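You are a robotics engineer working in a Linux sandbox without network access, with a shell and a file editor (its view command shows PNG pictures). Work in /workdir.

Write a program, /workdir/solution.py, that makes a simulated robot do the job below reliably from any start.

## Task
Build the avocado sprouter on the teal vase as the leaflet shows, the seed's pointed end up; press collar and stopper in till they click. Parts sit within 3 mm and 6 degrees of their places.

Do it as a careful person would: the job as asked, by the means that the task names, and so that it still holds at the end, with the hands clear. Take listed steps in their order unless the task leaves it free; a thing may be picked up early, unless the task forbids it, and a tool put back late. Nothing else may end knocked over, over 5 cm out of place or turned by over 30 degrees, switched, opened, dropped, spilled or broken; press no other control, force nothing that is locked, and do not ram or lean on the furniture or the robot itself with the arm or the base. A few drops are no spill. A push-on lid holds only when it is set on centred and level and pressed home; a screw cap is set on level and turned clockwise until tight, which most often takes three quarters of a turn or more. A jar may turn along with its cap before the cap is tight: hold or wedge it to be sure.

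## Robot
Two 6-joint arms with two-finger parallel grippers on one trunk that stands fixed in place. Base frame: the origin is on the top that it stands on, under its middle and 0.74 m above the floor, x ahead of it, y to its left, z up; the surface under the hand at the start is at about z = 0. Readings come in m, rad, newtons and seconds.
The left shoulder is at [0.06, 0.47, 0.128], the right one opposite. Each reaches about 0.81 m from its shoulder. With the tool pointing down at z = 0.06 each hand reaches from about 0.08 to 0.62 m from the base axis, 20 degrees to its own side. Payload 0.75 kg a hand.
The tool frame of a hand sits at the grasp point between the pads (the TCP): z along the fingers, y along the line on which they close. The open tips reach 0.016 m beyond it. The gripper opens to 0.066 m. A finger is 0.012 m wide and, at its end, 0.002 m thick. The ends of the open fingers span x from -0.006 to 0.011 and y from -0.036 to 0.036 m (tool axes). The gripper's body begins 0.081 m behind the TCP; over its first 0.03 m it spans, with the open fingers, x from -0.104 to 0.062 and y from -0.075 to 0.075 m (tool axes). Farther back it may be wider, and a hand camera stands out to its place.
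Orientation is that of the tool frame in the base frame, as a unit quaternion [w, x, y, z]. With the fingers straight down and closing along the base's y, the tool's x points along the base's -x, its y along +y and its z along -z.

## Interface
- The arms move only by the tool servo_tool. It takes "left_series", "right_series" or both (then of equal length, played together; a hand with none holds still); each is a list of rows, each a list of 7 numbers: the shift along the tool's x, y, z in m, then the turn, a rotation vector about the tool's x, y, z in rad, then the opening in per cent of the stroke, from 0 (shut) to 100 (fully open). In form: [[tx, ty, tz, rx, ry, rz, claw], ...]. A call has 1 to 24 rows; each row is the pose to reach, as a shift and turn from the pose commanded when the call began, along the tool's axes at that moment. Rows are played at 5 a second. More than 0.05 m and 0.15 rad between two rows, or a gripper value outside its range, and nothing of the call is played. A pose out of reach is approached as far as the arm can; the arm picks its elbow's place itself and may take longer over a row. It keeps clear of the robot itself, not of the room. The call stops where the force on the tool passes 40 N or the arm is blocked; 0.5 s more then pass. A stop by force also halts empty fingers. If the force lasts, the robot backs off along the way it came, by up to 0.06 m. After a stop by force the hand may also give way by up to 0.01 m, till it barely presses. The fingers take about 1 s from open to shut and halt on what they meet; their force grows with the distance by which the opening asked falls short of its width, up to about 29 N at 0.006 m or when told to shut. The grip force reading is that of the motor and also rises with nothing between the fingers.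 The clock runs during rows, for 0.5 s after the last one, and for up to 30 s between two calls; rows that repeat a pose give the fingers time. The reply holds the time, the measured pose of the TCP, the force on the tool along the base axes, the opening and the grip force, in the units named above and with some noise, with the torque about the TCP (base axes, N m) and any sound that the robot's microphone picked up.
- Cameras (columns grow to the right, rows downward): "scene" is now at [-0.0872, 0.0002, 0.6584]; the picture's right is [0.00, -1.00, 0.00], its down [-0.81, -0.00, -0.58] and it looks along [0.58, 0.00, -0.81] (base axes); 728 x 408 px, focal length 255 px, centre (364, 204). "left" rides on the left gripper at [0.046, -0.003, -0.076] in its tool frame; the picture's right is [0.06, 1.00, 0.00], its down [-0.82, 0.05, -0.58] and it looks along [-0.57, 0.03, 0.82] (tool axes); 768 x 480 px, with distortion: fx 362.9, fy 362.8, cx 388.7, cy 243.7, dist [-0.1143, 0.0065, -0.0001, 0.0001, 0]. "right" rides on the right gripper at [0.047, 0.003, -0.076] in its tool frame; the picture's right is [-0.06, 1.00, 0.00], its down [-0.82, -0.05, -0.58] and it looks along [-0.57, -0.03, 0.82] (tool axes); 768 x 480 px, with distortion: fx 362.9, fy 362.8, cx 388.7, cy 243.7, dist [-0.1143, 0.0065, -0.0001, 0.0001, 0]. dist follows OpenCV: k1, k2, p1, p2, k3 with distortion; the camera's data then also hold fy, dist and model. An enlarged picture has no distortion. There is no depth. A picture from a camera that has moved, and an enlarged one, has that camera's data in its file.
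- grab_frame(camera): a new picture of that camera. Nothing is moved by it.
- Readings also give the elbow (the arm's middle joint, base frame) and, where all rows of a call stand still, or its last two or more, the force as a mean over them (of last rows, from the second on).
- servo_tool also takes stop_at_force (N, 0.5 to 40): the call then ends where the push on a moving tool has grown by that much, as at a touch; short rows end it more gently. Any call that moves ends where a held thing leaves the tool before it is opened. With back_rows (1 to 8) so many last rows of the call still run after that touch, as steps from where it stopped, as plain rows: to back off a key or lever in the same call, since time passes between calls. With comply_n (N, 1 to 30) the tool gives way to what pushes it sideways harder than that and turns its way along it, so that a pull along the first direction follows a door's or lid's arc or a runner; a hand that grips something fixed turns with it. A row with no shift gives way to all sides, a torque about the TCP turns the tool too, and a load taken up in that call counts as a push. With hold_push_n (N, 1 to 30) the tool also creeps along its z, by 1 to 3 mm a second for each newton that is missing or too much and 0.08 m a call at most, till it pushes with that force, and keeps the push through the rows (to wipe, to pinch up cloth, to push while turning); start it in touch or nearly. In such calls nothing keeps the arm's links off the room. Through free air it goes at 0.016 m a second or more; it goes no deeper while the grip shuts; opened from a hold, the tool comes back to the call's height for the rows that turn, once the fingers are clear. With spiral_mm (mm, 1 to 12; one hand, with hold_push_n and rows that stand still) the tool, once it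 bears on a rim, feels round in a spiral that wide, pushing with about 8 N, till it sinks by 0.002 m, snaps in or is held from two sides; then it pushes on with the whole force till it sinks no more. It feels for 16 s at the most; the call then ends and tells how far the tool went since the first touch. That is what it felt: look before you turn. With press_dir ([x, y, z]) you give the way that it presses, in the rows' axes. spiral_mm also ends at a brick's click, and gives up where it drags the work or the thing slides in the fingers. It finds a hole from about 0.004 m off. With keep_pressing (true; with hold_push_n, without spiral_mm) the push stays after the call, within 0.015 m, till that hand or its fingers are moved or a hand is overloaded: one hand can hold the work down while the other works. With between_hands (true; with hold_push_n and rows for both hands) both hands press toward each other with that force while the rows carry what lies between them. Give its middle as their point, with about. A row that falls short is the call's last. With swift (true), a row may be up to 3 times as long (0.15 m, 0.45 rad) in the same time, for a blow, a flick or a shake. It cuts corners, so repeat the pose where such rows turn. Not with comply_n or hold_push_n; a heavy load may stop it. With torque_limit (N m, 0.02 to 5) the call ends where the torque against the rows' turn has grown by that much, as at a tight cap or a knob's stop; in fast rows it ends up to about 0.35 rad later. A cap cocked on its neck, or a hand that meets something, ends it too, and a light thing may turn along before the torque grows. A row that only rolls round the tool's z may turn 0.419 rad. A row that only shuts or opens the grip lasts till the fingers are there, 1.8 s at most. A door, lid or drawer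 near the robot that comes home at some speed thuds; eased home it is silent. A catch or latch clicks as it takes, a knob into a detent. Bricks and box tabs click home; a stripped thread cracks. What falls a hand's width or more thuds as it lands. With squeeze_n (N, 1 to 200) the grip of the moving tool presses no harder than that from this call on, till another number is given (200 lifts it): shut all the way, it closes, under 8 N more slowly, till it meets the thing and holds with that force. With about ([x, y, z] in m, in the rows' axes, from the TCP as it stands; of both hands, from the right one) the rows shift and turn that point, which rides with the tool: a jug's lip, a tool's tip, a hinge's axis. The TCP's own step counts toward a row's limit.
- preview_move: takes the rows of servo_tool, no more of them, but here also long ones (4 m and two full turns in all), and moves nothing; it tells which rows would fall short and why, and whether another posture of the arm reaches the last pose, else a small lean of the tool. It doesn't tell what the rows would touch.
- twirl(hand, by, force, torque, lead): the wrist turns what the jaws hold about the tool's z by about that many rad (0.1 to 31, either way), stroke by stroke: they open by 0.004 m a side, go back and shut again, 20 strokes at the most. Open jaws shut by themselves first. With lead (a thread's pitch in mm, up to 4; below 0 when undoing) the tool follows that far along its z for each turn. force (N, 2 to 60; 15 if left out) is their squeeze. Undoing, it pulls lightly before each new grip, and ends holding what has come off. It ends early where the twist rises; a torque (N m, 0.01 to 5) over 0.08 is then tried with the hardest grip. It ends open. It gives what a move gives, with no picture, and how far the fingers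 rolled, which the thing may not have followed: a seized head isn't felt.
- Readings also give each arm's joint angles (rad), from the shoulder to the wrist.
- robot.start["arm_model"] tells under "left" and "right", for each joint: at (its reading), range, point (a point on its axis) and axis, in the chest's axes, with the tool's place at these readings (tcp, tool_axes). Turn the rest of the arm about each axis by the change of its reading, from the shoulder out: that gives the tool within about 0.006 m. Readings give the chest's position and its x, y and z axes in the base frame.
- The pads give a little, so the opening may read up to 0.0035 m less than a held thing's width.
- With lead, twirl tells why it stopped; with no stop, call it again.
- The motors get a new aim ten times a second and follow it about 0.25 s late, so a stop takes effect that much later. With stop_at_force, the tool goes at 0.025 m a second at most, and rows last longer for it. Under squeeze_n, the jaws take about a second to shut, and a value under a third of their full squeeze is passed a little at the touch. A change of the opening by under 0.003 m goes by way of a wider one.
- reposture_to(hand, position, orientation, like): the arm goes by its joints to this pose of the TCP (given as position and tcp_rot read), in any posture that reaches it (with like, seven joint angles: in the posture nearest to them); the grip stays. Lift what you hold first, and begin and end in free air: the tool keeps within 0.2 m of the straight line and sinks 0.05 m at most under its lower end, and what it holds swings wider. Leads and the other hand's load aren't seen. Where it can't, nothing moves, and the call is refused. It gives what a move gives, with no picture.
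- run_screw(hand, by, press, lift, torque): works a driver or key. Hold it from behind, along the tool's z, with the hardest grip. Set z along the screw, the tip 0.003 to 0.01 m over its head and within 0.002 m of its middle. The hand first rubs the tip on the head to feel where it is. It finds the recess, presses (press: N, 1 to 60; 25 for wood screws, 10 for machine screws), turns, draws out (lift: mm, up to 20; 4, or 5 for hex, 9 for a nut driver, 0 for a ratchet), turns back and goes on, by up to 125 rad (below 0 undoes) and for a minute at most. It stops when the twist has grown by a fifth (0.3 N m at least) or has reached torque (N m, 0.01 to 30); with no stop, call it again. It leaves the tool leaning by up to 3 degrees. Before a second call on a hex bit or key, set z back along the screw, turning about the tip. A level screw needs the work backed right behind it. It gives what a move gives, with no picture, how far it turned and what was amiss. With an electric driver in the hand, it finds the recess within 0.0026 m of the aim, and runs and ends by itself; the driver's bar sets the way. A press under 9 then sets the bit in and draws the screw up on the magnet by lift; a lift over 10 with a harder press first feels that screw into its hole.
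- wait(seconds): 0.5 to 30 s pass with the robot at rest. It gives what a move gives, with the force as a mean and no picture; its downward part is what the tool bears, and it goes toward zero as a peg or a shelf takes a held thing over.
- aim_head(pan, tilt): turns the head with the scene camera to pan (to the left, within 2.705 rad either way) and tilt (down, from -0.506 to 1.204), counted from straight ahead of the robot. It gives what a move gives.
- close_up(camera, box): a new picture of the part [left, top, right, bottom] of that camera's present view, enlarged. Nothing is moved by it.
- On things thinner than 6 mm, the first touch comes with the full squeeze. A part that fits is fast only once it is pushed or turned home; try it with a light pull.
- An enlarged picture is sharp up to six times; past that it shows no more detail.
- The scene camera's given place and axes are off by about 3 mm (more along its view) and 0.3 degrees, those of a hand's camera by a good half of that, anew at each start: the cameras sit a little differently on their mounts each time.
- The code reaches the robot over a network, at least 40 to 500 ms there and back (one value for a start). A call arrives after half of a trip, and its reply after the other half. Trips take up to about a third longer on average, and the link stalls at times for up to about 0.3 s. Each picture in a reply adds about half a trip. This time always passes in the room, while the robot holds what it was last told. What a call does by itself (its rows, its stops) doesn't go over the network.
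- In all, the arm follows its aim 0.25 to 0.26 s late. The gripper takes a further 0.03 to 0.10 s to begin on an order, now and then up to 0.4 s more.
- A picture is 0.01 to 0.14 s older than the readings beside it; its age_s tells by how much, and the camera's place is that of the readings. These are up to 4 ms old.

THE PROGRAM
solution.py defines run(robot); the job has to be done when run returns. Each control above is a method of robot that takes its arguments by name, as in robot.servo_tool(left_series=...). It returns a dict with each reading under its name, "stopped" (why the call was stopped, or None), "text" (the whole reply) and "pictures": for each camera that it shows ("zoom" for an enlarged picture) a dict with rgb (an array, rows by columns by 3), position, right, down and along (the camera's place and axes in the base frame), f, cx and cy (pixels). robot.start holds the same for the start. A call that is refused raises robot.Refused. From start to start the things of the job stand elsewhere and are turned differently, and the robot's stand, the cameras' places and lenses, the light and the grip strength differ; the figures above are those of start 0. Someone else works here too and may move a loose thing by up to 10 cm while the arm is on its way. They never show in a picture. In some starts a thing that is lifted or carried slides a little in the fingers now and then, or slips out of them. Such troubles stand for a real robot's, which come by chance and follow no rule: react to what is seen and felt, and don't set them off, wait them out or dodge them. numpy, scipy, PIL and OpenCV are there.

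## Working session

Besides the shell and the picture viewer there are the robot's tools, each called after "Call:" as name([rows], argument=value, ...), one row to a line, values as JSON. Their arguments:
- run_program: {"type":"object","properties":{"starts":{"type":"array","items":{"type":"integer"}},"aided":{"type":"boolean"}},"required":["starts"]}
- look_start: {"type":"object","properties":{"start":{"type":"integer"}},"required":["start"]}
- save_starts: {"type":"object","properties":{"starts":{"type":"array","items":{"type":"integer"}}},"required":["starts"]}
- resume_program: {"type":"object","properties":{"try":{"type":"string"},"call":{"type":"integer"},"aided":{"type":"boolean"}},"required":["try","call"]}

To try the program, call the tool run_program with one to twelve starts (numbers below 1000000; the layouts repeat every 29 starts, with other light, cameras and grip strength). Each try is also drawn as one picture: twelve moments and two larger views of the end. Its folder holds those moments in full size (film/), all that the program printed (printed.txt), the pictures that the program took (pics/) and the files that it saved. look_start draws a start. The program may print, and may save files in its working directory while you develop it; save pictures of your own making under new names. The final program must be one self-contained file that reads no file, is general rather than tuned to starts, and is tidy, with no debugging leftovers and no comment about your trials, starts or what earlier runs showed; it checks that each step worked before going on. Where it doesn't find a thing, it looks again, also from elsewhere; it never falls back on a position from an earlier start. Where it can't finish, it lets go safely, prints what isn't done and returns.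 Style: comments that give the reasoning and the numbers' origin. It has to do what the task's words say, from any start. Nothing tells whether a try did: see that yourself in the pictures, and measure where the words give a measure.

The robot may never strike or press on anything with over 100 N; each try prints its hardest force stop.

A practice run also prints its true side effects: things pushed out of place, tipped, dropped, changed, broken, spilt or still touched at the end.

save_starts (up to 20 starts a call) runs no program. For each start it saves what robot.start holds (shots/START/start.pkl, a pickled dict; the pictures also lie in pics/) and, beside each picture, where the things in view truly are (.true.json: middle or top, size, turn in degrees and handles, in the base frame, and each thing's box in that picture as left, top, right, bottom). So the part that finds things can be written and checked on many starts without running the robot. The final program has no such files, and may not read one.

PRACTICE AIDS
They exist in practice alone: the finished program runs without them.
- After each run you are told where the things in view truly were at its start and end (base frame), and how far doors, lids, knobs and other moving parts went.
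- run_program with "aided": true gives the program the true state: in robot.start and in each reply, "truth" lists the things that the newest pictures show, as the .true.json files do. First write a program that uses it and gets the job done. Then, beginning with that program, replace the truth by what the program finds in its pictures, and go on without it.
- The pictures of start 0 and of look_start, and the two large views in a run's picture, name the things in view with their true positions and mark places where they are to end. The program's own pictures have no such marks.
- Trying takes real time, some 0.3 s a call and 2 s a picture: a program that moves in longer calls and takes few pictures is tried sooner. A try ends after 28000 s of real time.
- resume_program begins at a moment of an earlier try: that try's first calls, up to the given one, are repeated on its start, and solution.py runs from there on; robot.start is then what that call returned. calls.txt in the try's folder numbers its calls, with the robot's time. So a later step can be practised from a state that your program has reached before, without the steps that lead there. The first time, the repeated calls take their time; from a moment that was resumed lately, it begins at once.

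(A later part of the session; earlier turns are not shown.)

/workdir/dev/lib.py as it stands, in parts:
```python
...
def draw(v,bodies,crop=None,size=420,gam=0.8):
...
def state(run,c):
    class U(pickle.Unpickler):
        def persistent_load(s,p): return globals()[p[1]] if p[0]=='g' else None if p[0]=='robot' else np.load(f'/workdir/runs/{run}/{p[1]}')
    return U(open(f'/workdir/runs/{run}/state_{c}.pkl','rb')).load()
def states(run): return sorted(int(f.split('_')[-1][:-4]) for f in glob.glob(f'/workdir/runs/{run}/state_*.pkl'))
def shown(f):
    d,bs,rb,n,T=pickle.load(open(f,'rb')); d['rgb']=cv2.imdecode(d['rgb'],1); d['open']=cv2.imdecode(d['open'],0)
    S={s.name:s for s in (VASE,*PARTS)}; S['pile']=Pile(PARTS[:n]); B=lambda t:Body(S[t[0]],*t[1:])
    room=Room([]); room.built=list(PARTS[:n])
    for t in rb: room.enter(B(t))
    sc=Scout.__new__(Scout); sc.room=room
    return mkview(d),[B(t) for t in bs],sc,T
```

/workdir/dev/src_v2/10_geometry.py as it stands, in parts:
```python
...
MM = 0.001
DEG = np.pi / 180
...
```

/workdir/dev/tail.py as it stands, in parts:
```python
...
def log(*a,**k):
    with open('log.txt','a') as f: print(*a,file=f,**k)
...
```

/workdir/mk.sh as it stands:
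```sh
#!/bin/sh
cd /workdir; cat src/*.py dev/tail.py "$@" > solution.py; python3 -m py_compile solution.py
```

View /workdir/runs/049_start143/film.png

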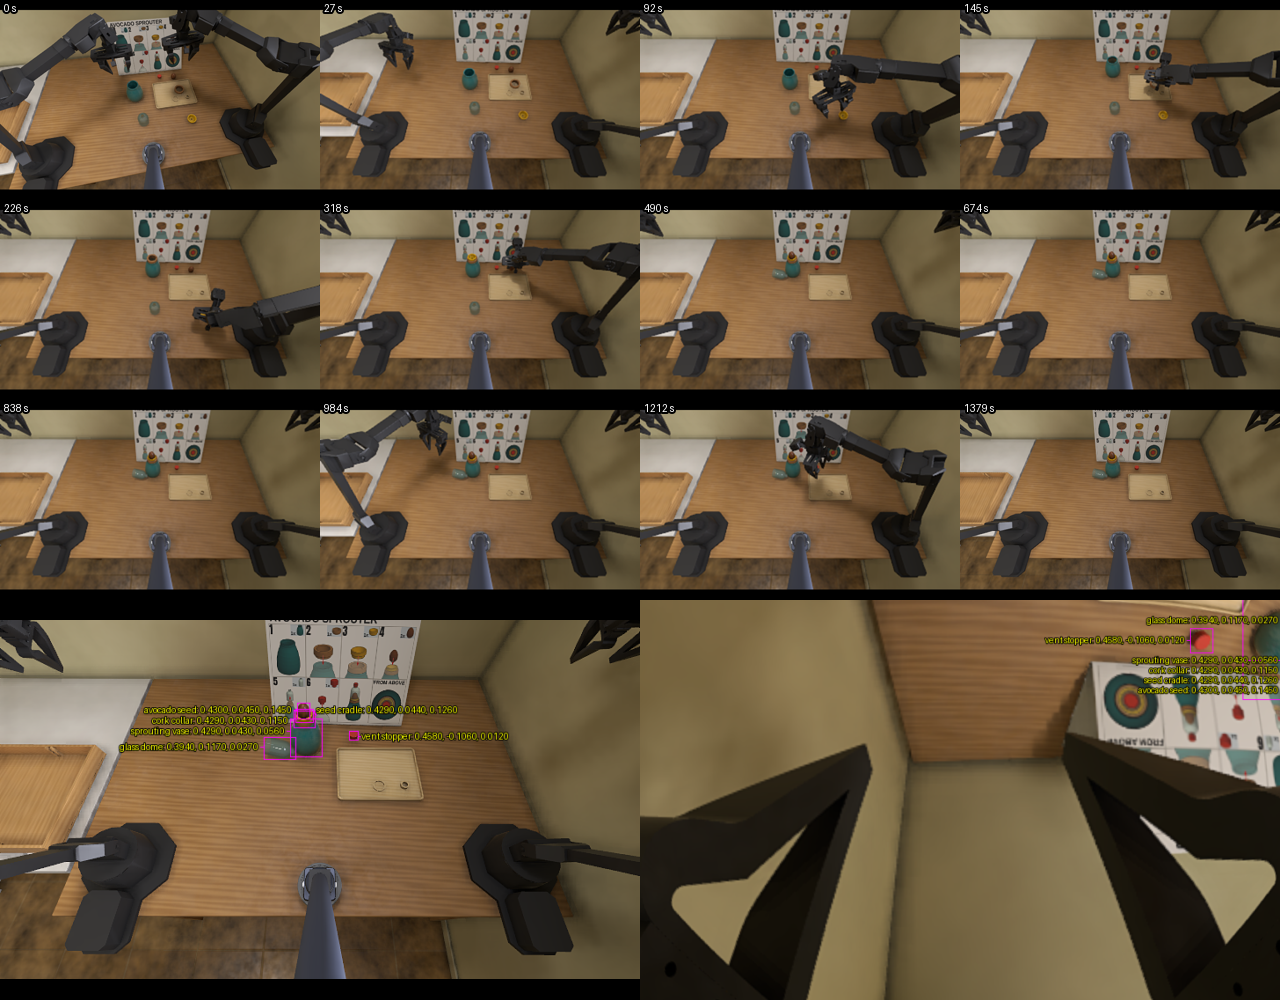

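```bash
cd /workdir && cat src/70_survey.py src/85_plan.py; sed -n '/^\[215\]/,/^\[334\]/p' runs/049_start143/log.txt | grep -v nudge | cut -c1-170 | head -120; ls runs/049_start143 | grep -E 'dbg_(2[3-9]|3[0-3]).*jpg' | tr '\n' ' '
```

```text
# ------------------------------------------------------------------ finding things from above

# Lowest and highest tint of each thing against the wood's. Cork has the wood's own tint.
TINTS = {VASE: [(-9, -1.0), (-0.52, 0.2)], CRADLE: [(-0.2, 0.42), (0.2, 9)],
         SEED: [(0.11, -0.2), (0.42, 0.6)], DOME: [(-0.5, -0.45), (-0.18, -0.04)],
         STOPPER: [(0.46, -0.7), (9, 0.5)], "paper": [(-0.42, -0.75), (-0.12, -0.22)]}


def tinted(view, thing):
    tint, bright = tints(view)
    low, high = TINTS[thing]
    mask = np.uint8(bright & ((tint - view.wood > low) & (tint - view.wood < high)).all(2))
    # Where two colours meet, a seam of two or three pixels has the tints in between.
    return cv2.morphologyEx(mask, cv2.MORPH_OPEN, disc(2)) > 0


def stitch(views):
    """Pictures from one eye as a single one that looks straight down, a pixel to the
    millimetre of table. In it every level circle or rectangle keeps its form."""
    cells, total, weight = level_grid(MAP_LOW, MAP_COUNT, MM), 0, 0
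    for view in views:
        pixels = view.project(cells)
        inside = cv2.distanceTransform(np.uint8(view.open), cv2.DIST_L1, 3)
        share = sample(inside, pixels)[..., None] ** 2
        total, weight = total + share * sample(np.float32(view.rgb), pixels), weight + share
    eye = views[0].p
    row, column = (eye[:2] - MAP_LOW) / MM + 0.5
    plan = View({"rgb": total / np.maximum(weight, 1e-6), "position": eye, "right": [0, 1, 0],
                 "down": [1, 0, 0], "along": -UP, "f": eye[2] / MM, "cx": column, "cy": row})
    plan.open *= weight[..., 0] > 1
    plan.cells = cells
    return plan


def off_robot(plan, arms):
    """The part of the plan that the mast and the parked arms leave free."""
    x, y = plan.cells[..., 0], plan.cells[..., 1]
    free = (plan.open > 0) & (x > -0.062) & (np.hypot(np.maximum(x, 0), y) > POLE_FOOT + 4 * MM)
    for arm in arms:
        inward = np.maximum((arm.shoulder[1] - y) * np.sign(arm.shoulder[1]), 0)
        free &= np.hypot(np.maximum(x - arm.shoulder[0], 0), inward) > ARM_FOOT + 5 * MM
    return free


def find_leaflet(plan, free):
    """The middle of the front edge of the largest sheet of paper, and the sheet's axes."""
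    count, labels, stats, _ = cv2.connectedComponentsWithStats(
        np.uint8(grown(tinted(plan, "paper") & free, 4)))
    best = 1 + np.argmax(stats[1:, cv2.CC_STAT_AREA]) if count > 1 else 0
    if not best or stats[best, cv2.CC_STAT_AREA] < 12000:  # twice the dome's, which is as pale
        return None
    # Only what lies in long runs counts, so a dome in front of the sheet is not taken for it.
    points = plan.cells[::2, ::2][labels[::2, ::2] == best]
    best = (0, 0, 0)
    for angle in np.arange(-30, 30, 0.5) * DEG:
        counts = np.bincount(np.int32(points @ heading(angle) / (4 * MM)) + 100, minlength=9)
        jumps = counts[2:] - counts[:-2]
        best = max(best, (jumps.max(), angle, (np.argmax(jumps) - 98.5) * 4 * MM))
    R = about_z(best[1])
    local = points @ R - [best[2], 0, 0]
    ends = np.percentile(local[(local[:, 0] > 0) & (local[:, 0] < 0.02), 1], [1, 99])
    return R @ [best[2] - 3 * MM, ends.mean(), 0], R


def open_table(plan, room):
    """The part of the plan that neither the robot nor any thing found so far covers."""
    free = off_robot(plan, room.arms) & (plan.cells[..., 0] < WALL_AHEAD) \
        & (plan.cells[..., 1] > WALL_RIGHT)
    outlines = [body.surface() for body in room.bodies.values()]
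    if room.leaflet is not None:
        run = LEAFLET_TOP / np.tan(LEAFLET_SLOPE)
        corners = [(x, side * LEAFLET_WIDTH / 2, z) for x, z in ((0, 0), (run, LEAFLET_TOP))
                   for side in (-1.04, 1.04)]
        outlines.append(room.leaflet[0] + corners @ room.leaflet[1].T)
    for points in outlines:
        free &= ~grown(plan.covered(points), 6)
    return free


def find_tray(plan, free):
    """The rectangle of the tray's size that has the most edge along all four of its sides."""
    shade = cv2.resize(plan.log.mean(2), None, fx=0.5, fy=0.5, interpolation=cv2.INTER_AREA)
    slopes = np.dstack(np.gradient(shade)) * free[::2, ::2, None]
    size, (tall, wide) = shade.shape[::-1], np.int32((TRAY_HALF - 2 * MM) / (2 * MM))
    best = (0.02, None)  # bare wood gives about half of this
    for angle in np.arange(-90, 90, 2.0):
        warp = cv2.getRotationMatrix2D((size[0] / 2, size[1] / 2), angle, 1)
        warp[1, 2] += (size[0] - size[1]) / 2
        turned = cv2.warpAffine(slopes, warp, (size[0],) * 2)[..., ::-1] @ np.float32(warp[:, :2].T)
        edges = np.minimum(np.abs(turned), 0.08)
        upright, level = cv2.blur(edges[..., 0], (3, 2 * tall)), cv2.blur(edges[..., 1], (2 * wide, 3))
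        sides = [np.roll(upright, wide, 1), np.roll(upright, -wide, 1),
                 np.roll(level, tall, 0), np.roll(level, -tall, 0)]
        _, score, _, at = cv2.minMaxLoc(np.abs(np.prod(sides, 0)) ** 0.25)
        if score > best[0]:
            column, row = cv2.invertAffineTransform(warp) @ [*at, 1]
            middle = np.r_[MAP_LOW + (2 * np.array([row, column]) + 0.5) * MM, 0]
            best = (score, (middle, about_z(-angle * DEG)))
    log("tray", round(best[0], 3))  # DEBUG
    return best[1]


def resting(shape, view, pixel, room, axis=UP):
    """The part at rest with this axis and with its middle at this pixel."""
    height = shape.height / 2 if abs(axis[2]) > 0.5 else shape.radius
    middle = on_plane(view.p, view.rays(pixel), height)
    middle = on_plane(view.p, view.rays(pixel), height + room.floor(middle))
    return Body(shape, middle - axis * shape.height / 2, axis)


def spots(plan, shape, room):
    """The pixels where the part's middle may be, the likeliest first."""
    free = open_table(plan, room)
    if shape in TINTS:
        evidence = np.float32(tinted(plan, shape) & free)
    else:
        # The collar is what has edges much sharper than the grain and is nothing else.
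        free &= np.abs(room.beyond_tray(plan.cells) + 2 * MM) > 10 * MM
        slope = length(np.dstack(np.gradient(blur(plan.log.mean(2), 0.8))))
        evidence = np.float32(np.clip((slope - 0.02) / 0.03, 0, 1) * free)
    width = (int(1.6 * shape.radius / MM) | 1,) * 2
    for _ in range(3):
        _, share, _, pixel = cv2.minMaxLoc(cv2.blur(cv2.blur(evidence, width), width))
        log("  spot", shape.name, round(share, 2))  # DEBUG
        if share < 0.05:
            return
        yield pixel
        cv2.circle(evidence, pixel, width[0], 0, -1)


# ------------------------------------------------------------------ choosing grips

YAWS = np.arange(24) * np.pi / 12
PITCHES = np.arange(-50, 56, 7.5) * DEG
ROLLS = np.arange(-45, 46, 15) * DEG
BEST_PITCH = 10 * DEG  # the camera sees down on the work, and a little under the held part
PITCH_SCOPE = 19 * DEG  # farther from that, the seat's rim leaves the picture

Move = namedtuple("Move", "cost arm R load target")


def jaws_for(shape):
    return min(STROKE, 2 * shape.radius + 16 * MM)


def held(shape, axis):
    """The part between the pads, with this axis in the tool frame."""
    height = TIP_HEIGHTS[shape] + ((PAD - FINGER[:2]) @ axis).max()
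    return Body(shape, PAD - axis * height, axis)


def grip_place(body, R):
    """Where the TCP goes to take the body with the tool's axes R."""
    return body.p - R @ held(body.shape, R.T @ body.axis).p


def standoff(shape):
    """How far back along the fingers the hand is clear of a part."""
    return max(35 * MM, shape.height - TIP_HEIGHTS[shape] + 12 * MM)


def lift_over(room, target):
    """How high over its target a part's foot is clear of all that it goes into or over."""
    tops = [body.at(body.shape.height)[2] for body in room.bodies.values()
            if body.shape is not target.shape and length((body.p - target.p)[:2]) < 15 * MM]
    return max(tops, default=target.p[2]) - target.p[2]


def strain(room, arm, p, R, shape, away):
    """What each hand pose costs, together with the pose that lies away from it."""
    cost = 0
    for place in (p, p + away):
        q = arm.inverse(place, R)
        gaps, leeway = room.ball_gaps(arm, q, jaws_for(shape), skip=[shape]), arm.leeway(q)
        crowding = (np.maximum(1 - gaps / (15 * MM), 0) ** 2).sum(-1) \
            + 30 * np.maximum(1 - room.guard_gap(arm, q) / (20 * MM), 0) ** 2
        cost = cost + np.where((gaps.min(-1) > 0.4 * MM) & (leeway > 0.05),
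                               0.1 * crowding + 0.05 / np.maximum(leeway, 0.05)
                               + 0.2 * q[..., 3] ** 2 + 0.04 * q[..., 5] ** 2, np.inf)
    for place, axes in room.shunned:
        # The trace of the turn between two sets of axes is over 2.8 within 25 degrees.
        cost = cost + 0.7 * (length(p - place) < 15 * MM) * ((R * axes).sum((-1, -2)) > 2.8)
    return cost


def best_setting(room, arm, load, target):
    """Cost and tool axes of the best way to set a held part at the target."""
    R = hand_axes(0.0, 0.0)
    if target.axis[2] > 0.5:
        R, spins = swing(R @ load.axis, target.axis) @ R, about_z(YAWS)
    else:
        level = unit(R @ load.axis * [1, 1, 0])
        R, spins = swing(R @ load.axis, level) @ R, about_z([bearing(target.axis) - bearing(level)])
    lean = abs(np.arctan2(R[0, 2], -R[2, 2]) - BEST_PITCH)
    blind = max(lean - PITCH_SCOPE, 0) * (target.p[2] > VASE.height / 2)
    R = spins @ R
    # A part that sits too deep in the fingers may sink its last 2.5 mm by itself.
    costs = strain(room, arm, target.middle - R @ load.middle + 2.5 * MM * UP, R, load.shape,
                   UP * (lift_over(room, target) + 20 * MM))
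    return costs.min() + 2 * lean ** 2 + 50 * blind, R[np.argmin(costs)]


def grips(room, arm, body):
    """Cost and tool axes of the best grip for each way that the part can sit in the hand."""
    # The fingers close across the part's axis, and the hand may stand anywhere round that.
    if abs(body.axis[2]) > 0.7:
        yaws, spins = [0.0], swing(np.sign(body.axis[2]) * UP, body.axis) @ about_z(YAWS)
    else:
        yaws, spins = [bearing(body.axis), bearing(-body.axis)], turn(np.outer(ROLLS, body.axis))
    for yaw in yaws:
        for pitch in PITCHES:
            R = spins @ hand_axes(yaw, pitch)
            places = np.array([grip_place(body, axes) for axes in R])
            costs = strain(room, arm, places, R, body.shape, -R[..., 2] * standoff(body.shape))
            if np.isfinite(costs.min()):
                yield costs.min(), R[np.argmin(costs)]


def free_spots(room, shape):
    """A few clear places on the table that both hands reach, the roomiest first."""
    spots = level_grid([0.1, -0.2], (16, 18), 0.02).reshape(-1, 3)
    spots = spots[room.beyond_tray(spots) > shape.radius + 15 * MM]
    # The gripper is some 4 cm wider at the height of the vase than a part is at its foot.
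    space = np.minimum(room.gaps(spots + 0.02 * UP, [shape]),
                       room.gaps(spots + 0.1 * UP, [shape]) - 0.04)
    reach = np.max([length((spots - arm.shoulder)[:, :2]) for arm in room.arms], 0)
    worth = np.where(space > shape.radius + 8 * MM, np.minimum(space, 0.08) - 0.5 * reach, -9)
    for _ in range(4):
        if worth.max() > -9:
            spot = spots[np.argmax(worth)]
            worth[length(spots - spot) < 0.07] = -9
            yield spot


def holds_on(room, body):
    """The ways to take a loose part, as moves that have no target yet."""
    return [Move(cost, arm, R, held(body.shape, R.T @ body.axis), None)
            for arm in room.arms if arm.calibrated for cost, R in grips(room, arm, body)]


def plan_move(room, holds, seat):
    """The best move of a part with one of these holds: to its seat or, where none serves for
    that, to a spot on the table from which one does, righting the part on the way."""

    def best(moves):
        return min(moves, key=lambda move: move.cost, default=Move(np.inf, *[None] * 4))

    def towards(target, choices):
        return best(hold._replace(target=target, cost=hold.cost
                                  + best_setting(room, hold.arm, hold.load, target)[0])
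                    for hold in choices)

    def by_way_of(stop, target, extra):
        move = towards(stop, holds)
        if target and np.isfinite(move.cost):
            extra += towards(target, holds_on(room, stop)).cost
        return move._replace(cost=move.cost + extra)

    moves = [towards(seat, holds)] if seat else []
    log("  direct", round(best(moves).cost, 2))  # DEBUG
    if holds and best(moves).cost > 2.5:  # two easy moves cost about that much together
        shape = holds[0].load.shape
        stands = [Body(shape, spot) for spot in free_spots(room, shape)]
        moves += [by_way_of(stand, seat, 1) for stand in stands]
        # No grip gives half a turn, and few give a quarter. So a part on its head, or one
        # that lies badly, is first laid down such that the next move can stand it up.
        for stand, axis in product(stands, heading(np.arange(6) * np.pi / 3)):
            if best(moves).cost > 12:
                side = Body(shape, stand.at(shape.radius) - axis * shape.height / 2, axis)
                moves.append(by_way_of(side, stand, 5))
    if not np.isfinite(best(moves).cost):
        raise Setback("no hold serves for the next part where it is")
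    return best(moves)
[215] dome left 0.62 pitch 25 [0.431 0.038 0.126]
  route left 0.1 0.025 1 3 3
  confirm vase zoom_on 0.76
  confirm dome look_at 0.57
  confirm stopper zoom_on 0.7
learn left 0.9 21 moved [-0.1  0.1 -0. ] [-0.    0.   -0.01] rms 0.28 0.44
    dome [0.72, 0.16, 0.2, 0.29, 0.33, 0.72]
  standoff [ 0.8  0.4 -0.2] [-0.  0.  1.] 0.72 | mine [176.1  24.3  41.5] 0.0
  arrive [ 0.1 -0.5  2.7]
  width 0.0543
      refit 0.68 0.68
  load [-0.2  0.5 -0.2] [ 0. -0. -0.] 0.68 0.0543 | mine [176.2  23.3  60. ] 0.7
  direct 0.37
  route left 0.1 0.025 1 3 1
[235]    heard None stopped stopped in row 11 (left hand): the held thing left the tool; the commanded pose is now the measured one
[235] Setback: the left arm was stopped: stopped in row 11 (left hand): the held thing left the tool; the commanded pose is now the measured one
  route left 0.1 0.025 1 3 1
tray 0.069
  spot vase 0.67
    vase [0.74]
    vase [0.48]
  found vase [0.03 0.01 1.  ] | mine [429.1  35.9  55.6] 1.7
      refit 0.9 0.9
      refit 0.18 0.35
  perched? dome 0.32
  spot stopper 0.79
    stopper [0.88, 0.63, 0.45, 0.58, 0.55]
  found stopper [-0.01  0.    1.  ] | mine [ 458.  -113.    11.3] 0.4
  spot dome 0.84
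    dome [0.34, 0.24, 0.38, 0.2, 0.69]
  found dome [ 1.   -0.08  0.  ] | mine [297.7   9.4  27.4] 89.9
  confirm vase zoom_on 0.75
  confirm dome zoom_on 0.72
  confirm stopper zoom_on 0.85
  direct 39.53
[247] dome right 5.59 pitch -17 [ 0.14 -0.08  0.  ]
  route right 0.1 0.025 1 3 10
  confirm vase look_at 0.73
  confirm dome zoom_on 0.64
learn right 0.87 15 moved [-0.2  0.6 -0. ] [-0.02  0.   -0.07] rms 1.09 1.09
    dome [0.13, 0.13, 0.12, 0.1, 0.64, 0.65]
  standoff [0.4 1.6 0.5] [ 1.   -0.08 -0.  ] 0.65 | mine [298.1  11.   27.9] 90.1
  arrive [-0.5 -1.4 -0.8]
  width 0.0544
      refit 0.55 0.57
  load [0.6 0.6 0.8] [ 0.2 -0.9 -0.4] 0.55 0.0544 | mine [296.9  11.2  39.1] 89.5
  direct 38.4
  route right 0.1 0.025 19 3 14
[268]    heard thud stopped stopped in row 13 (right hand): the held thing left the tool; the commanded pose is now the measured one
[268] Setback: the right arm was stopped: stopped in row 13 (right hand): the held thing left the tool; the commanded pose is now the measured one
  route right 0.1 0.025 1 3 1
tray 0.069
  spot vase 0.68
    vase [0.73]
    vase [0.46]
  found vase [0.01 0.02 1.  ] | mine [430.2  35.4  55.6] 1.2
      refit 0.86 0.92
      refit 0.19 0.36
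  perched? dome 0.22
  spot stopper 0.79
    stopper [0.89, 0.64, 0.42, 0.61, 0.54]
  found stopper [-0.01  0.    1.  ] | mine [ 457.9 -113.1   11.3] 0.5
  spot dome 0.92
    dome [0.2, 0.2, 0.33, 0.3, 0.3]
  spot dome 0.09
    dome [0.13, 0.23, 0.22, 0.27, 0.22]
  spot dome 0.07
    dome [0.13, 0.11, 0.14, 0.12, 0.28]
  route right 0.1 0.025 1 3 1
  spot dome 0.6
    dome [0.05, 0.25, 0.21, 0.14, 0.25]
  spot dome 0.07
    dome [0.16, 0.12, 0.12, 0.15, 0.11]
  spot dome 0.04
  route right 0.1 0.025 1 3 1
  spot dome 0.88
    dome [0.14, 0.14, 0.21, 0.16, 0.17]
  spot dome 0.39
    dome [0.13, 0.22, 0.2, 0.21, 0.19]
  spot dome 0.16
    dome [0.09, 0.13, 0.12, 0.08, 0.1]
  route right 0.1 0.025 1 3 1
  spot dome 0.11
    dome [0.11, 0.06, 0.1, 0.14, 0.15]
  spot dome 0.01
  route right 0.1 0.025 1 3 1
  spot dome 0.17
    dome [0.09, 0.13, 0.12, 0.12, 0.18]
  spot dome 0.0
  route right 0.1 0.025 1 3 1
  route left 0.1 0.025 1 3 1
  spot dome 0.13
    dome [0.17, 0.3, 0.27, 0.24, 0.21]
  spot dome 0.0
  route left 0.1 0.025 1 3 1
  spot dome 0.49
    dome [0.08, 0.11, 0.18, 0.08, 0.22]
  spot dome 0.11
    dome [0.12, 0.17, 0.17, 0.05, 0.13]
  spot dome 0.06
    dome [0.24, 0.16, 0.25, 0.26, 0.23]
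  route left 0.1 0.025 1 3 1
  spot dome 0.49
    dome [0.1, 0.16, 0.09, 0.21, 0.28]
  spot dome 0.02
  route left 0.1 0.025 1 3 1
  spot dome 0.8
    dome [0.14, 0.14, 0.24, 0.17, 0.17]
  spot dome 0.0
  route left 0.1 0.025 1 3 1
  confirm vase zoom_on 0.75
  confirm stopper zoom_on 0.86
[334] Setback: the dome was not found
dbg_234_load.jpg dbg_244_find.jpg dbg_245_find.jpg dbg_246_find.jpg dbg_256_standoff.jpg dbg_267_load.jpg dbg_277_find.jpg dbg_278_find.jpg dbg_279_find.jpg dbg_280_find.jpg dbg_281_find.jpg dbg_286_find.jpg dbg_288_find.jpg dbg_293_find.jpg dbg_295_find.jpg dbg_297_find.jpg dbg_302_find.jpg dbg_307_find.jpg dbg_313_find.jpg dbg_318_find.jpg dbg_320_find.jpg dbg_322_find.jpg dbg_327_find.jpg dbg_332_find.jpg 
```

```bash
cd /workdir && cat mont.py | head -20; python3 - <<'E'
exec(open('/workdir/dev/lib.py').read())
ims=[]
for c in (246,279,286,293,318,332):
    v,bs,sc,T=shown(f'runs/049_start143/dbg_{c}_find.pkl')
    ims.append(draw(v,bs,(bs[0].middle,0.08),420))
cv2.imwrite('/tmp/a.png',np.vstack([np.hstack(ims[:3]),np.hstack(ims[3:])]))
E
```

```text
import sys,cv2,numpy as np
def mont(files,out,cols=2,scale=1.0,label=True):
    ims=[cv2.imread(f) if isinstance(f,str) else f for f in files]
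    h=max(i.shape[0] for i in ims); w=max(i.shape[1] for i in ims)
    rows=(len(ims)+cols-1)//cols
    M=np.zeros((rows*h,cols*w,3),np.uint8)
    for k,i in enumerate(ims):
        i=i.copy()
        if label and isinstance(files[k],str): cv2.putText(i,'/'.join(files[k].split('/')[-3:]),(3,int(14/min(scale,1))),0,0.45/min(scale,1),(0,255,255),max(1,int(1/scale)))
        M[k//cols*h:k//cols*h+i.shape[0],k%cols*w:k%cols*w+i.shape[1]]=i
    if scale!=1: M=cv2.resize(M,None,fx=scale,fy=scale,interpolation=cv2.INTER_AREA if scale<1 else cv2.INTER_CUBIC)
    cv2.imwrite(out,M)
if __name__=='__main__':
    mont(sys.argv[4:],sys.argv[1],int(sys.argv[2]),float(sys.argv[3]))
```

View /tmp/a.png

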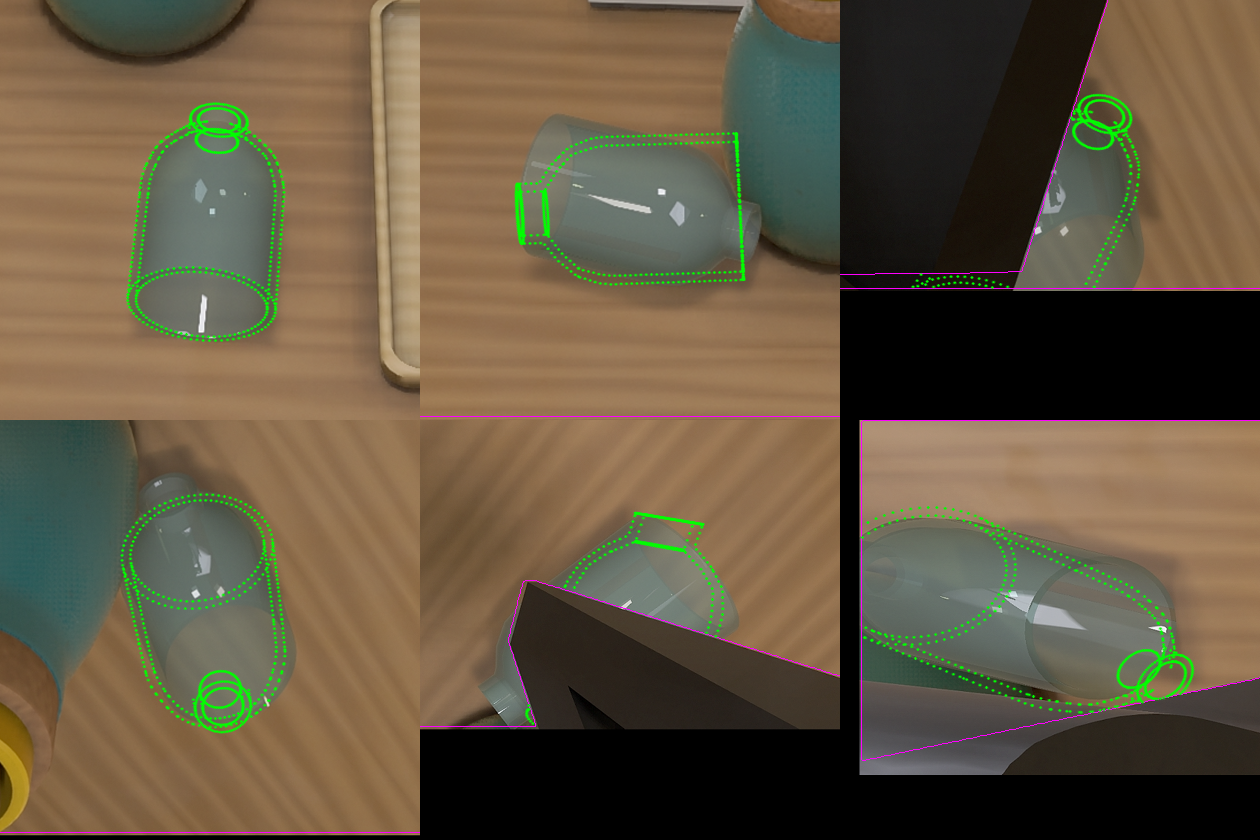

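```bash
cd /workdir && python3 - <<'E'
import glob,re
for f in sorted(glob.glob('runs/*/log.txt')):
    part=None
    for l in open(f):
        m=re.match(r'\[\d+\] (\w+) (left|right) .*pitch (\S+)',l)
        if m: part=m.groups()
        if 'left the tool' in l and 'heard' in l or 'slipped' in l or 'swung' in l: print(f[5:-8],part,l[:70].strip())
        m=re.match(r'  load \[([^\]]*)\] \[([^\]]*)\] (\S+)',l)
        if m and f>'runs/040':
            a=[float(x) for x in m[1].split()]; b=[float(x) for x in m[2].split()]
            if max(map(abs,a))>2.5 or max(map(abs,b))>5: print('    ',f[5:-8],part,l[:70].strip())
E
sed -n '/^\[180\]/,/^\[193\]/p;/^\[241\]/,/^\[259\]/p' runs/049_start145/log.txt | cut -c1-150 | grep -v -E 'spot|found|^    '
```

```text
022_start42 ('dome', 'right', '40') [239]    heard thud stopped stopped in row 8 (right hand): the held th
043_start121 ('dome', 'left', '18') [190]    heard thud stopped stopped in row 12 (left hand): the held th
     043_start121 ('stopper', 'left', '25') load [1.2 0.1 3. ] [-0.5  0.2  0.2] 0.83 0.0242 | mine [276.3  88.
     043_start128 ('stopper', 'right', '25') load [1.2 0.1 3.1] [-0.6 -0.   0.3] 0.87 0.0243 | mine [300.3  65.9
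     043_start129 ('collar', 'left', '17') load [0.7 0.2 6.4] [ 0.2 -0.2 -0.1] 0.77 0.056 | mine [163.7 153.2 1
     043_start129 ('seed', 'left', '10') load [-0.4  0.2  5.6] [-0.8  6.3  0.1] 0.79 0.0305 | mine [168.3 151
     044_start131 ('seed', 'left', '18') load [-4.7  1.8  5.3] [-0.1 12.6  0. ] 0.53 0.0311 | mine [ 124.2 -1
     044_start131 ('seed', 'left', '18') load [ 2.3  0.4 -4.2] [ 0.5 -9.1 -0.3] 0.92 0.0311 | mine [375.   65
     044_start134 ('dome', 'right', '10') load [ 2.9 -0.8 15.1] [ 1.3 10.2 -0.2] 0.38 0.0417 | mine [ 354.5 -2
044_start134 ('dome', 'right', '10') [214]    heard None stopped stopped in row 5 (right hand): the held th
     044_start134 ('dome', 'left', '-41') load [-2.8 -0.4 -0. ] [ 0.1 -0.1 -0.1] 0.68 0.0532 | mine [ 360.4 -1
     044_start139 ('seed', 'left', '17') load [-0.   1.6 -3.2] [-0.7 -6.6  0.1] 0.69 0.0306 | mine [296.5 -88
     044_start139 ('seed', 'left', '17') load [-2.   0.2  3.9] [-0.  10.9  0.1] 0.95 0.0306 | mine [292.3 128
044_start139 ('seed', 'left', '17') [183] Setback: the seed has swung in the fingers
     044_start139 ('dome', 'left', '10') load [ 0.5 -0.1  9.2] [ 0.1 -2.  -0. ] 0.65 0.0523 | mine [289.8 138
     044_start142 ('collar', 'left', '9') load [ 3.5  0.4 -0.4] [ 0.   0.1 -0. ] 0.86 0.0568 | mine [117.3   1
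049_start143 ('dome', 'left', '25') [235]    heard None stopped stopped in row 11 (left hand): the held th
049_start143 ('dome', 'right', '-17') [268]    heard thud stopped stopped in row 13 (right hand): the held t
     049_start145 ('cradle', 'right', '25') load [2.4 0.  5.5] [-0.1  0.5  0.1] 0.94 0.0449 | mine [332.9  71.5
     049_start146 ('collar', 'left', '25') load [0.9 0.  3. ] [-0.3 -0.7  0.2] 0.84 0.0559 | mine [330.2  96.4
049_start146 ('dome', 'left', '17') [286]    heard None stopped stopped in row 8 (left hand): the held thi
[180] seed right 1.32 pitch 24 [0.332 0.072 0.123]
  route right 0.1 0.025 1 3 14
[181]    heard None stopped stopped in row 23 (right hand): the arm was blocked (upper arm on something outside); the commanded pose is now the measur
[181] Setback: the right arm was stopped: stopped in row 23 (right hand): the arm was blocked (upper arm on something outside); the commanded pose is 
  route right 0.1 0.025 1 3 1
tray 0.073
  perched? seed 0.0
  confirm vase zoom_on 0.71
  confirm seed zoom_on 1.0
  confirm dome zoom_on 0.7
  confirm stopper zoom_on 0.85
  direct 1.3
[193] seed right 1.3 pitch 25 [0.33  0.071 0.123]
[241] dome right 1.68 pitch 3 [ 0.12 -0.06  0.  ]
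  route right 0.1 0.025 1 3 1
  confirm vase zoom_on 0.71
  confirm dome look_at 0.12
[247] Setback: the dome is no longer where it was
  route right 0.1 0.025 1 3 1
[248]    heard None stopped stopped in row 7 (right hand): the arm was blocked; the commanded pose is now the measured one
[248] Setback: the right arm was stopped: stopped in row 7 (right hand): the arm was blocked; the commanded pose is now the measured one
  route right 0.1 0.025 1 3 1
tray 0.073
  perched? dome 0.33
  confirm vase zoom_on 0.67
  confirm dome zoom_on 0.68
  confirm stopper zoom_on 0.83
  direct 4.46
[259] dome right 1.77 pitch 3 [ 0.12 -0.06  0.  ]
```

View /workdir/runs/049_start145/film.png

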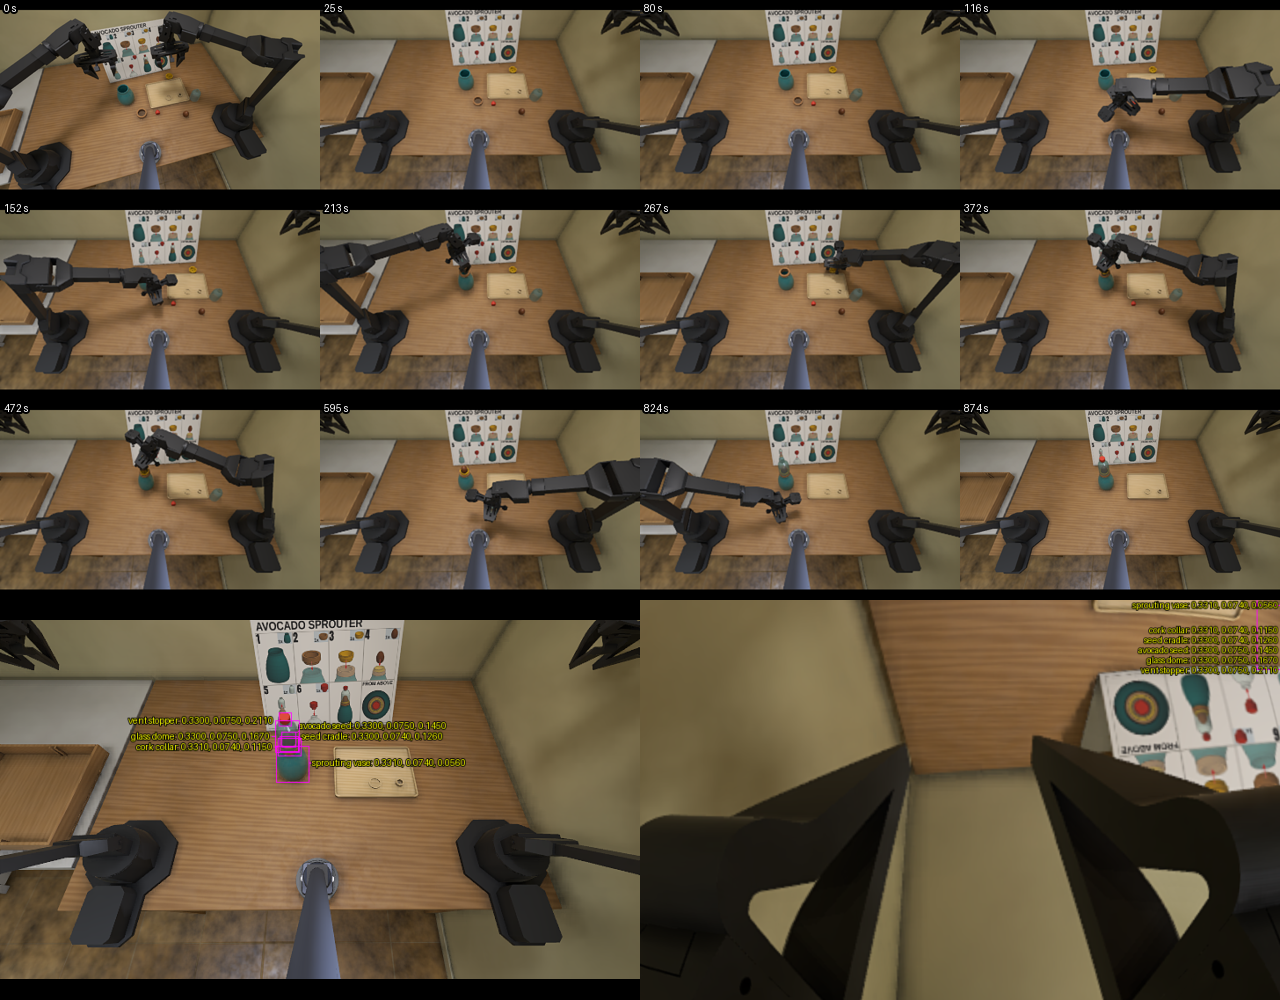

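```bash
cd /workdir && cat > dev/k5.py <<'E'

def run(robot):
    print(robot.start['text'])
E
./mk.sh dev/k5.py; python3 - <<'E'
exec(open('/workdir/dev/lib.py').read())
print(states('049_start145'))
j=state('049_start145',180); a=j.arms[1]; print(a.errors[:6]/DEG,a.errors[6:9]/MM,a.errors[9:12]/DEG)
E
```

```text
[52, 79, 94, 105, 135, 166, 177, 192, 221, 239, 258, 289, 321, 336, 367, 393, 402]Traceback (most recent call last):
  File "<stdin>", line 3, in <module>
  File "<string>", line 27, in state
FileNotFoundError: [Errno 2] No such file or directory: '/workdir/runs/049_start145/state_180.pkl'
```

Call:
resume_program(try="049_start145", call=181)

```text
start 145: the program ran to its end; ended at 407 s after 0 calls; force stops 0; side effects: none; picture: runs/050_start145/film.png
truly, at the start (base frame, m): sprouting vase middle [0.332, 0.074, 0.056], turned 119.0 degrees; seed cradle middle [0.438, -0.219, 0.01], turned 23.0 degrees; avocado seed middle [0.149, -0.231, 0.022], turned 28.0 degrees; glass dome middle [0.244, -0.322, 0.042], turned -26.0 degrees; cork collar middle [0.215, 0.005, 0.011], turned 158.0 degrees; vent stopper middle [0.2, -0.082, 0.013], turned -94.0 degrees; sprouter parts tray middle [0.322, -0.17, 0.007], turned -90.0 degrees; sprouter leaflet middle [0.592, -0.034, 0.133], turned -86.0 degrees
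truly, at the end (base frame, m): sprouting vase middle [0.331, 0.074, 0.056], turned 119.0 degrees; seed cradle middle [0.331, 0.074, 0.126], turned 83.0 degrees; avocado seed middle [0.149, -0.231, 0.022], turned 28.0 degrees; glass dome middle [0.244, -0.322, 0.042], turned -26.0 degrees; cork collar middle [0.331, 0.074, 0.115], turned 173.0 degrees; vent stopper middle [0.2, -0.082, 0.013], turned -94.0 degrees; sprouter parts tray middle [0.322, -0.17, 0.007], turned -90.0 degrees
clock: 407.0
left_position: [0.3087, 0.4771, 0.3734]
left_tcp_rot: [0.168, -0.016, 0.986, -0.006]
left_wrist_force: [0.6, -0.1, 0.0]
left_ft_torque: [0.0, 0.01, 0.03]
left_grip_width: 0.05
left_gripper_force: 0.0
left_joint angles: [-0.047, -0.469, 0.0, 1.557, 0.023, 1.719, -0.009]
left_elbow: [-0.023, 0.4653, 0.4247]
right_position: [0.1998, -0.3031, 0.1949]
right_tcp_rot: [-0.13, 0.823, -0.521, -0.183]
right_wrist_force: [3.3, -5.7, 2.1]
right_ft_torque: [-0.02, 0.11, 0.08]
right_grip_width: 0.066
right_gripper_force: 0.0
right_joint angles: [0.463, -0.543, 0.0, 2.251, 0.456, 1.415, -1.618]
right_elbow: [-0.0321, -0.5152, 0.4152]
right joints allow a turn about the tool's z of: [4.538, -1.396]
the right upper arm leant on something, up to 48 N
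chest position: [-0.0001, 0.0, 0.1278]
chest axes: [[1.0, 0.0, 0.0001], [0.0, 1.0, 0.0], [-0.0001, 0.0, 1.0]]
head pan, tilt: [-0.002, 1.101]
hardest press of base, trunk or arm so far: 47 N
stops so far: 1
stopped in row 23 (right hand): the arm was blocked (upper arm on something outside); the commanded pose is now the measured one
```

Call:
resume_program(try="049_start145", call=248)

```text
start 145: the program ran to its end; ended at 535 s after 0 calls; force stops 0; side effects: none; picture: runs/051_start145/film.png
truly, at the start (base frame, m): sprouting vase middle [0.332, 0.074, 0.056], turned 119.0 degrees; seed cradle middle [0.438, -0.219, 0.01], turned 23.0 degrees; avocado seed middle [0.149, -0.231, 0.022], turned 28.0 degrees; glass dome middle [0.244, -0.322, 0.042], turned -26.0 degrees; cork collar middle [0.215, 0.005, 0.011], turned 158.0 degrees; vent stopper middle [0.2, -0.082, 0.013], turned -94.0 degrees; sprouter parts tray middle [0.322, -0.17, 0.007], turned -90.0 degrees; sprouter leaflet middle [0.592, -0.034, 0.133], turned -86.0 degrees
truly, at the end (base frame, m): sprouting vase middle [0.331, 0.074, 0.056], turned 119.0 degrees; seed cradle middle [0.331, 0.074, 0.126], turned 83.0 degrees; avocado seed middle [0.33, 0.074, 0.145], turned 88.0 degrees; glass dome middle [0.228, -0.406, 0.042], turned -27.0 degrees; cork collar middle [0.331, 0.074, 0.115], turned 173.0 degrees; vent stopper middle [0.2, -0.082, 0.013], turned -94.0 degrees; sprouter parts tray middle [0.322, -0.17, 0.007], turned -90.0 degrees
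clock: 534.5
left_position: [0.3087, 0.477, 0.3734]
left_tcp_rot: [0.168, -0.016, 0.986, -0.006]
left_wrist_force: [0.6, -0.1, 0.0]
left_ft_torque: [0.0, 0.01, 0.03]
left_grip_width: 0.05
left_gripper_force: 0.0
left_joint angles: [-0.047, -0.469, 0.0, 1.557, 0.023, 1.719, -0.009]
left_elbow: [-0.023, 0.4653, 0.4247]
right_position: [0.2534, -0.3765, 0.1968]
right_tcp_rot: [0.079, -0.168, 0.981, 0.053]
right_wrist_force: [0.9, 0.1, 4.0]
right_ft_torque: [-0.1, 0.12, 0.03]
right_grip_width: 0.0658
right_gripper_force: 0.0
right_joint angles: [0.387, -0.6, 0.0, 2.225, 0.07, 1.34, 0.038]
right_elbow: [-0.0492, -0.5158, 0.4084]
right joints allow a turn about the tool's z of: [2.967, -2.967]
the right upper arm leant on something, up to 20 N
chest position: [-0.0001, 0.0, 0.1278]
chest axes: [[1.0, 0.0, 0.0], [0.0, 1.0, 0.0], [0.0, 0.0, 1.0]]
head pan, tilt: [-0.002, 1.101]
hardest press of base, trunk or arm so far: 47 N
stops so far: 2
stopped in row 7 (right hand): the arm was blocked; the commanded pose is now the measured one
```

Call:
resume_program(try="047_start134", call=3)

```text
start 134: the program ran to its end; ended at 10 s after 0 calls; force stops 0; side effects: none; picture: runs/052_start134/film.png
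truly, at the start (base frame, m): sprouting vase middle [0.336, 0.157, 0.056], turned -152.0 degrees; seed cradle middle [0.446, -0.279, 0.01], turned -174.0 degrees; avocado seed middle [0.391, -0.007, 0.022], turned -116.0 degrees; glass dome middle [0.347, -0.257, 0.047], turned 6.0 degrees; cork collar middle [0.356, -0.118, 0.016], turned -90.0 degrees; vent stopper middle [0.153, -0.148, 0.012], turned -137.0 degrees; sprouter parts tray middle [0.322, -0.17, 0.007], turned -90.0 degrees; sprouter leaflet middle [0.582, 0.011, 0.133], turned -90.0 degrees
truly, at the end (base frame, m): sprouting vase middle [0.336, 0.157, 0.056], turned -152.0 degrees; seed cradle middle [0.446, -0.279, 0.01], turned -174.0 degrees; avocado seed middle [0.391, -0.007, 0.022], turned -116.0 degrees; glass dome middle [0.347, -0.257, 0.047], turned 6.0 degrees; cork collar middle [0.356, -0.118, 0.016], turned -90.0 degrees; vent stopper middle [0.153, -0.148, 0.012], turned -137.0 degrees; sprouter parts tray middle [0.322, -0.17, 0.007], turned -90.0 degrees
clock: 9.8
left_position: [0.3207, 0.4691, 0.3685]
left_tcp_rot: [0.164, 0.004, 0.986, -0.002]
left_wrist_force: [0.1, 1.2, 0.8]
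left_ft_torque: [-0.03, 0.16, -0.06]
left_grip_width: 0.0658
left_gripper_force: 0.0
left_joint angles: [0.0, -0.438, 0.0, 1.552, 0.005, 1.698, -0.009]
left_elbow: [-0.0133, 0.4696, 0.426]
right_position: [0.2304, -0.2515, 0.364]
right_tcp_rot: [0.134, -0.397, 0.905, 0.072]
right_wrist_force: [-0.6, -2.1, -4.0]
right_ft_torque: [0.14, -0.03, 0.03]
right_grip_width: 0.066
right_gripper_force: 0.1
right_joint angles: [0.909, -0.377, 0.0, 1.515, -0.002, 1.7, 0.084]
right_elbow: [0.0273, -0.5128, 0.4261]
right joints allow a turn about the tool's z of: [2.967, -3.142]
the right upper arm leant on something, up to 56 N
chest position: [0.0001, 0.0, 0.1279]
chest axes: [[1.0, -0.0001, 0.0], [0.0001, 1.0, 0.0], [0.0, 0.0, 1.0]]
head pan, tilt: [-0.021, 1.052]
hardest press of base, trunk or arm so far: 55 N
stops so far: 1
stopped in row 12 (right hand): the arm was blocked (upper arm on something outside); the commanded pose is now the measured one
```

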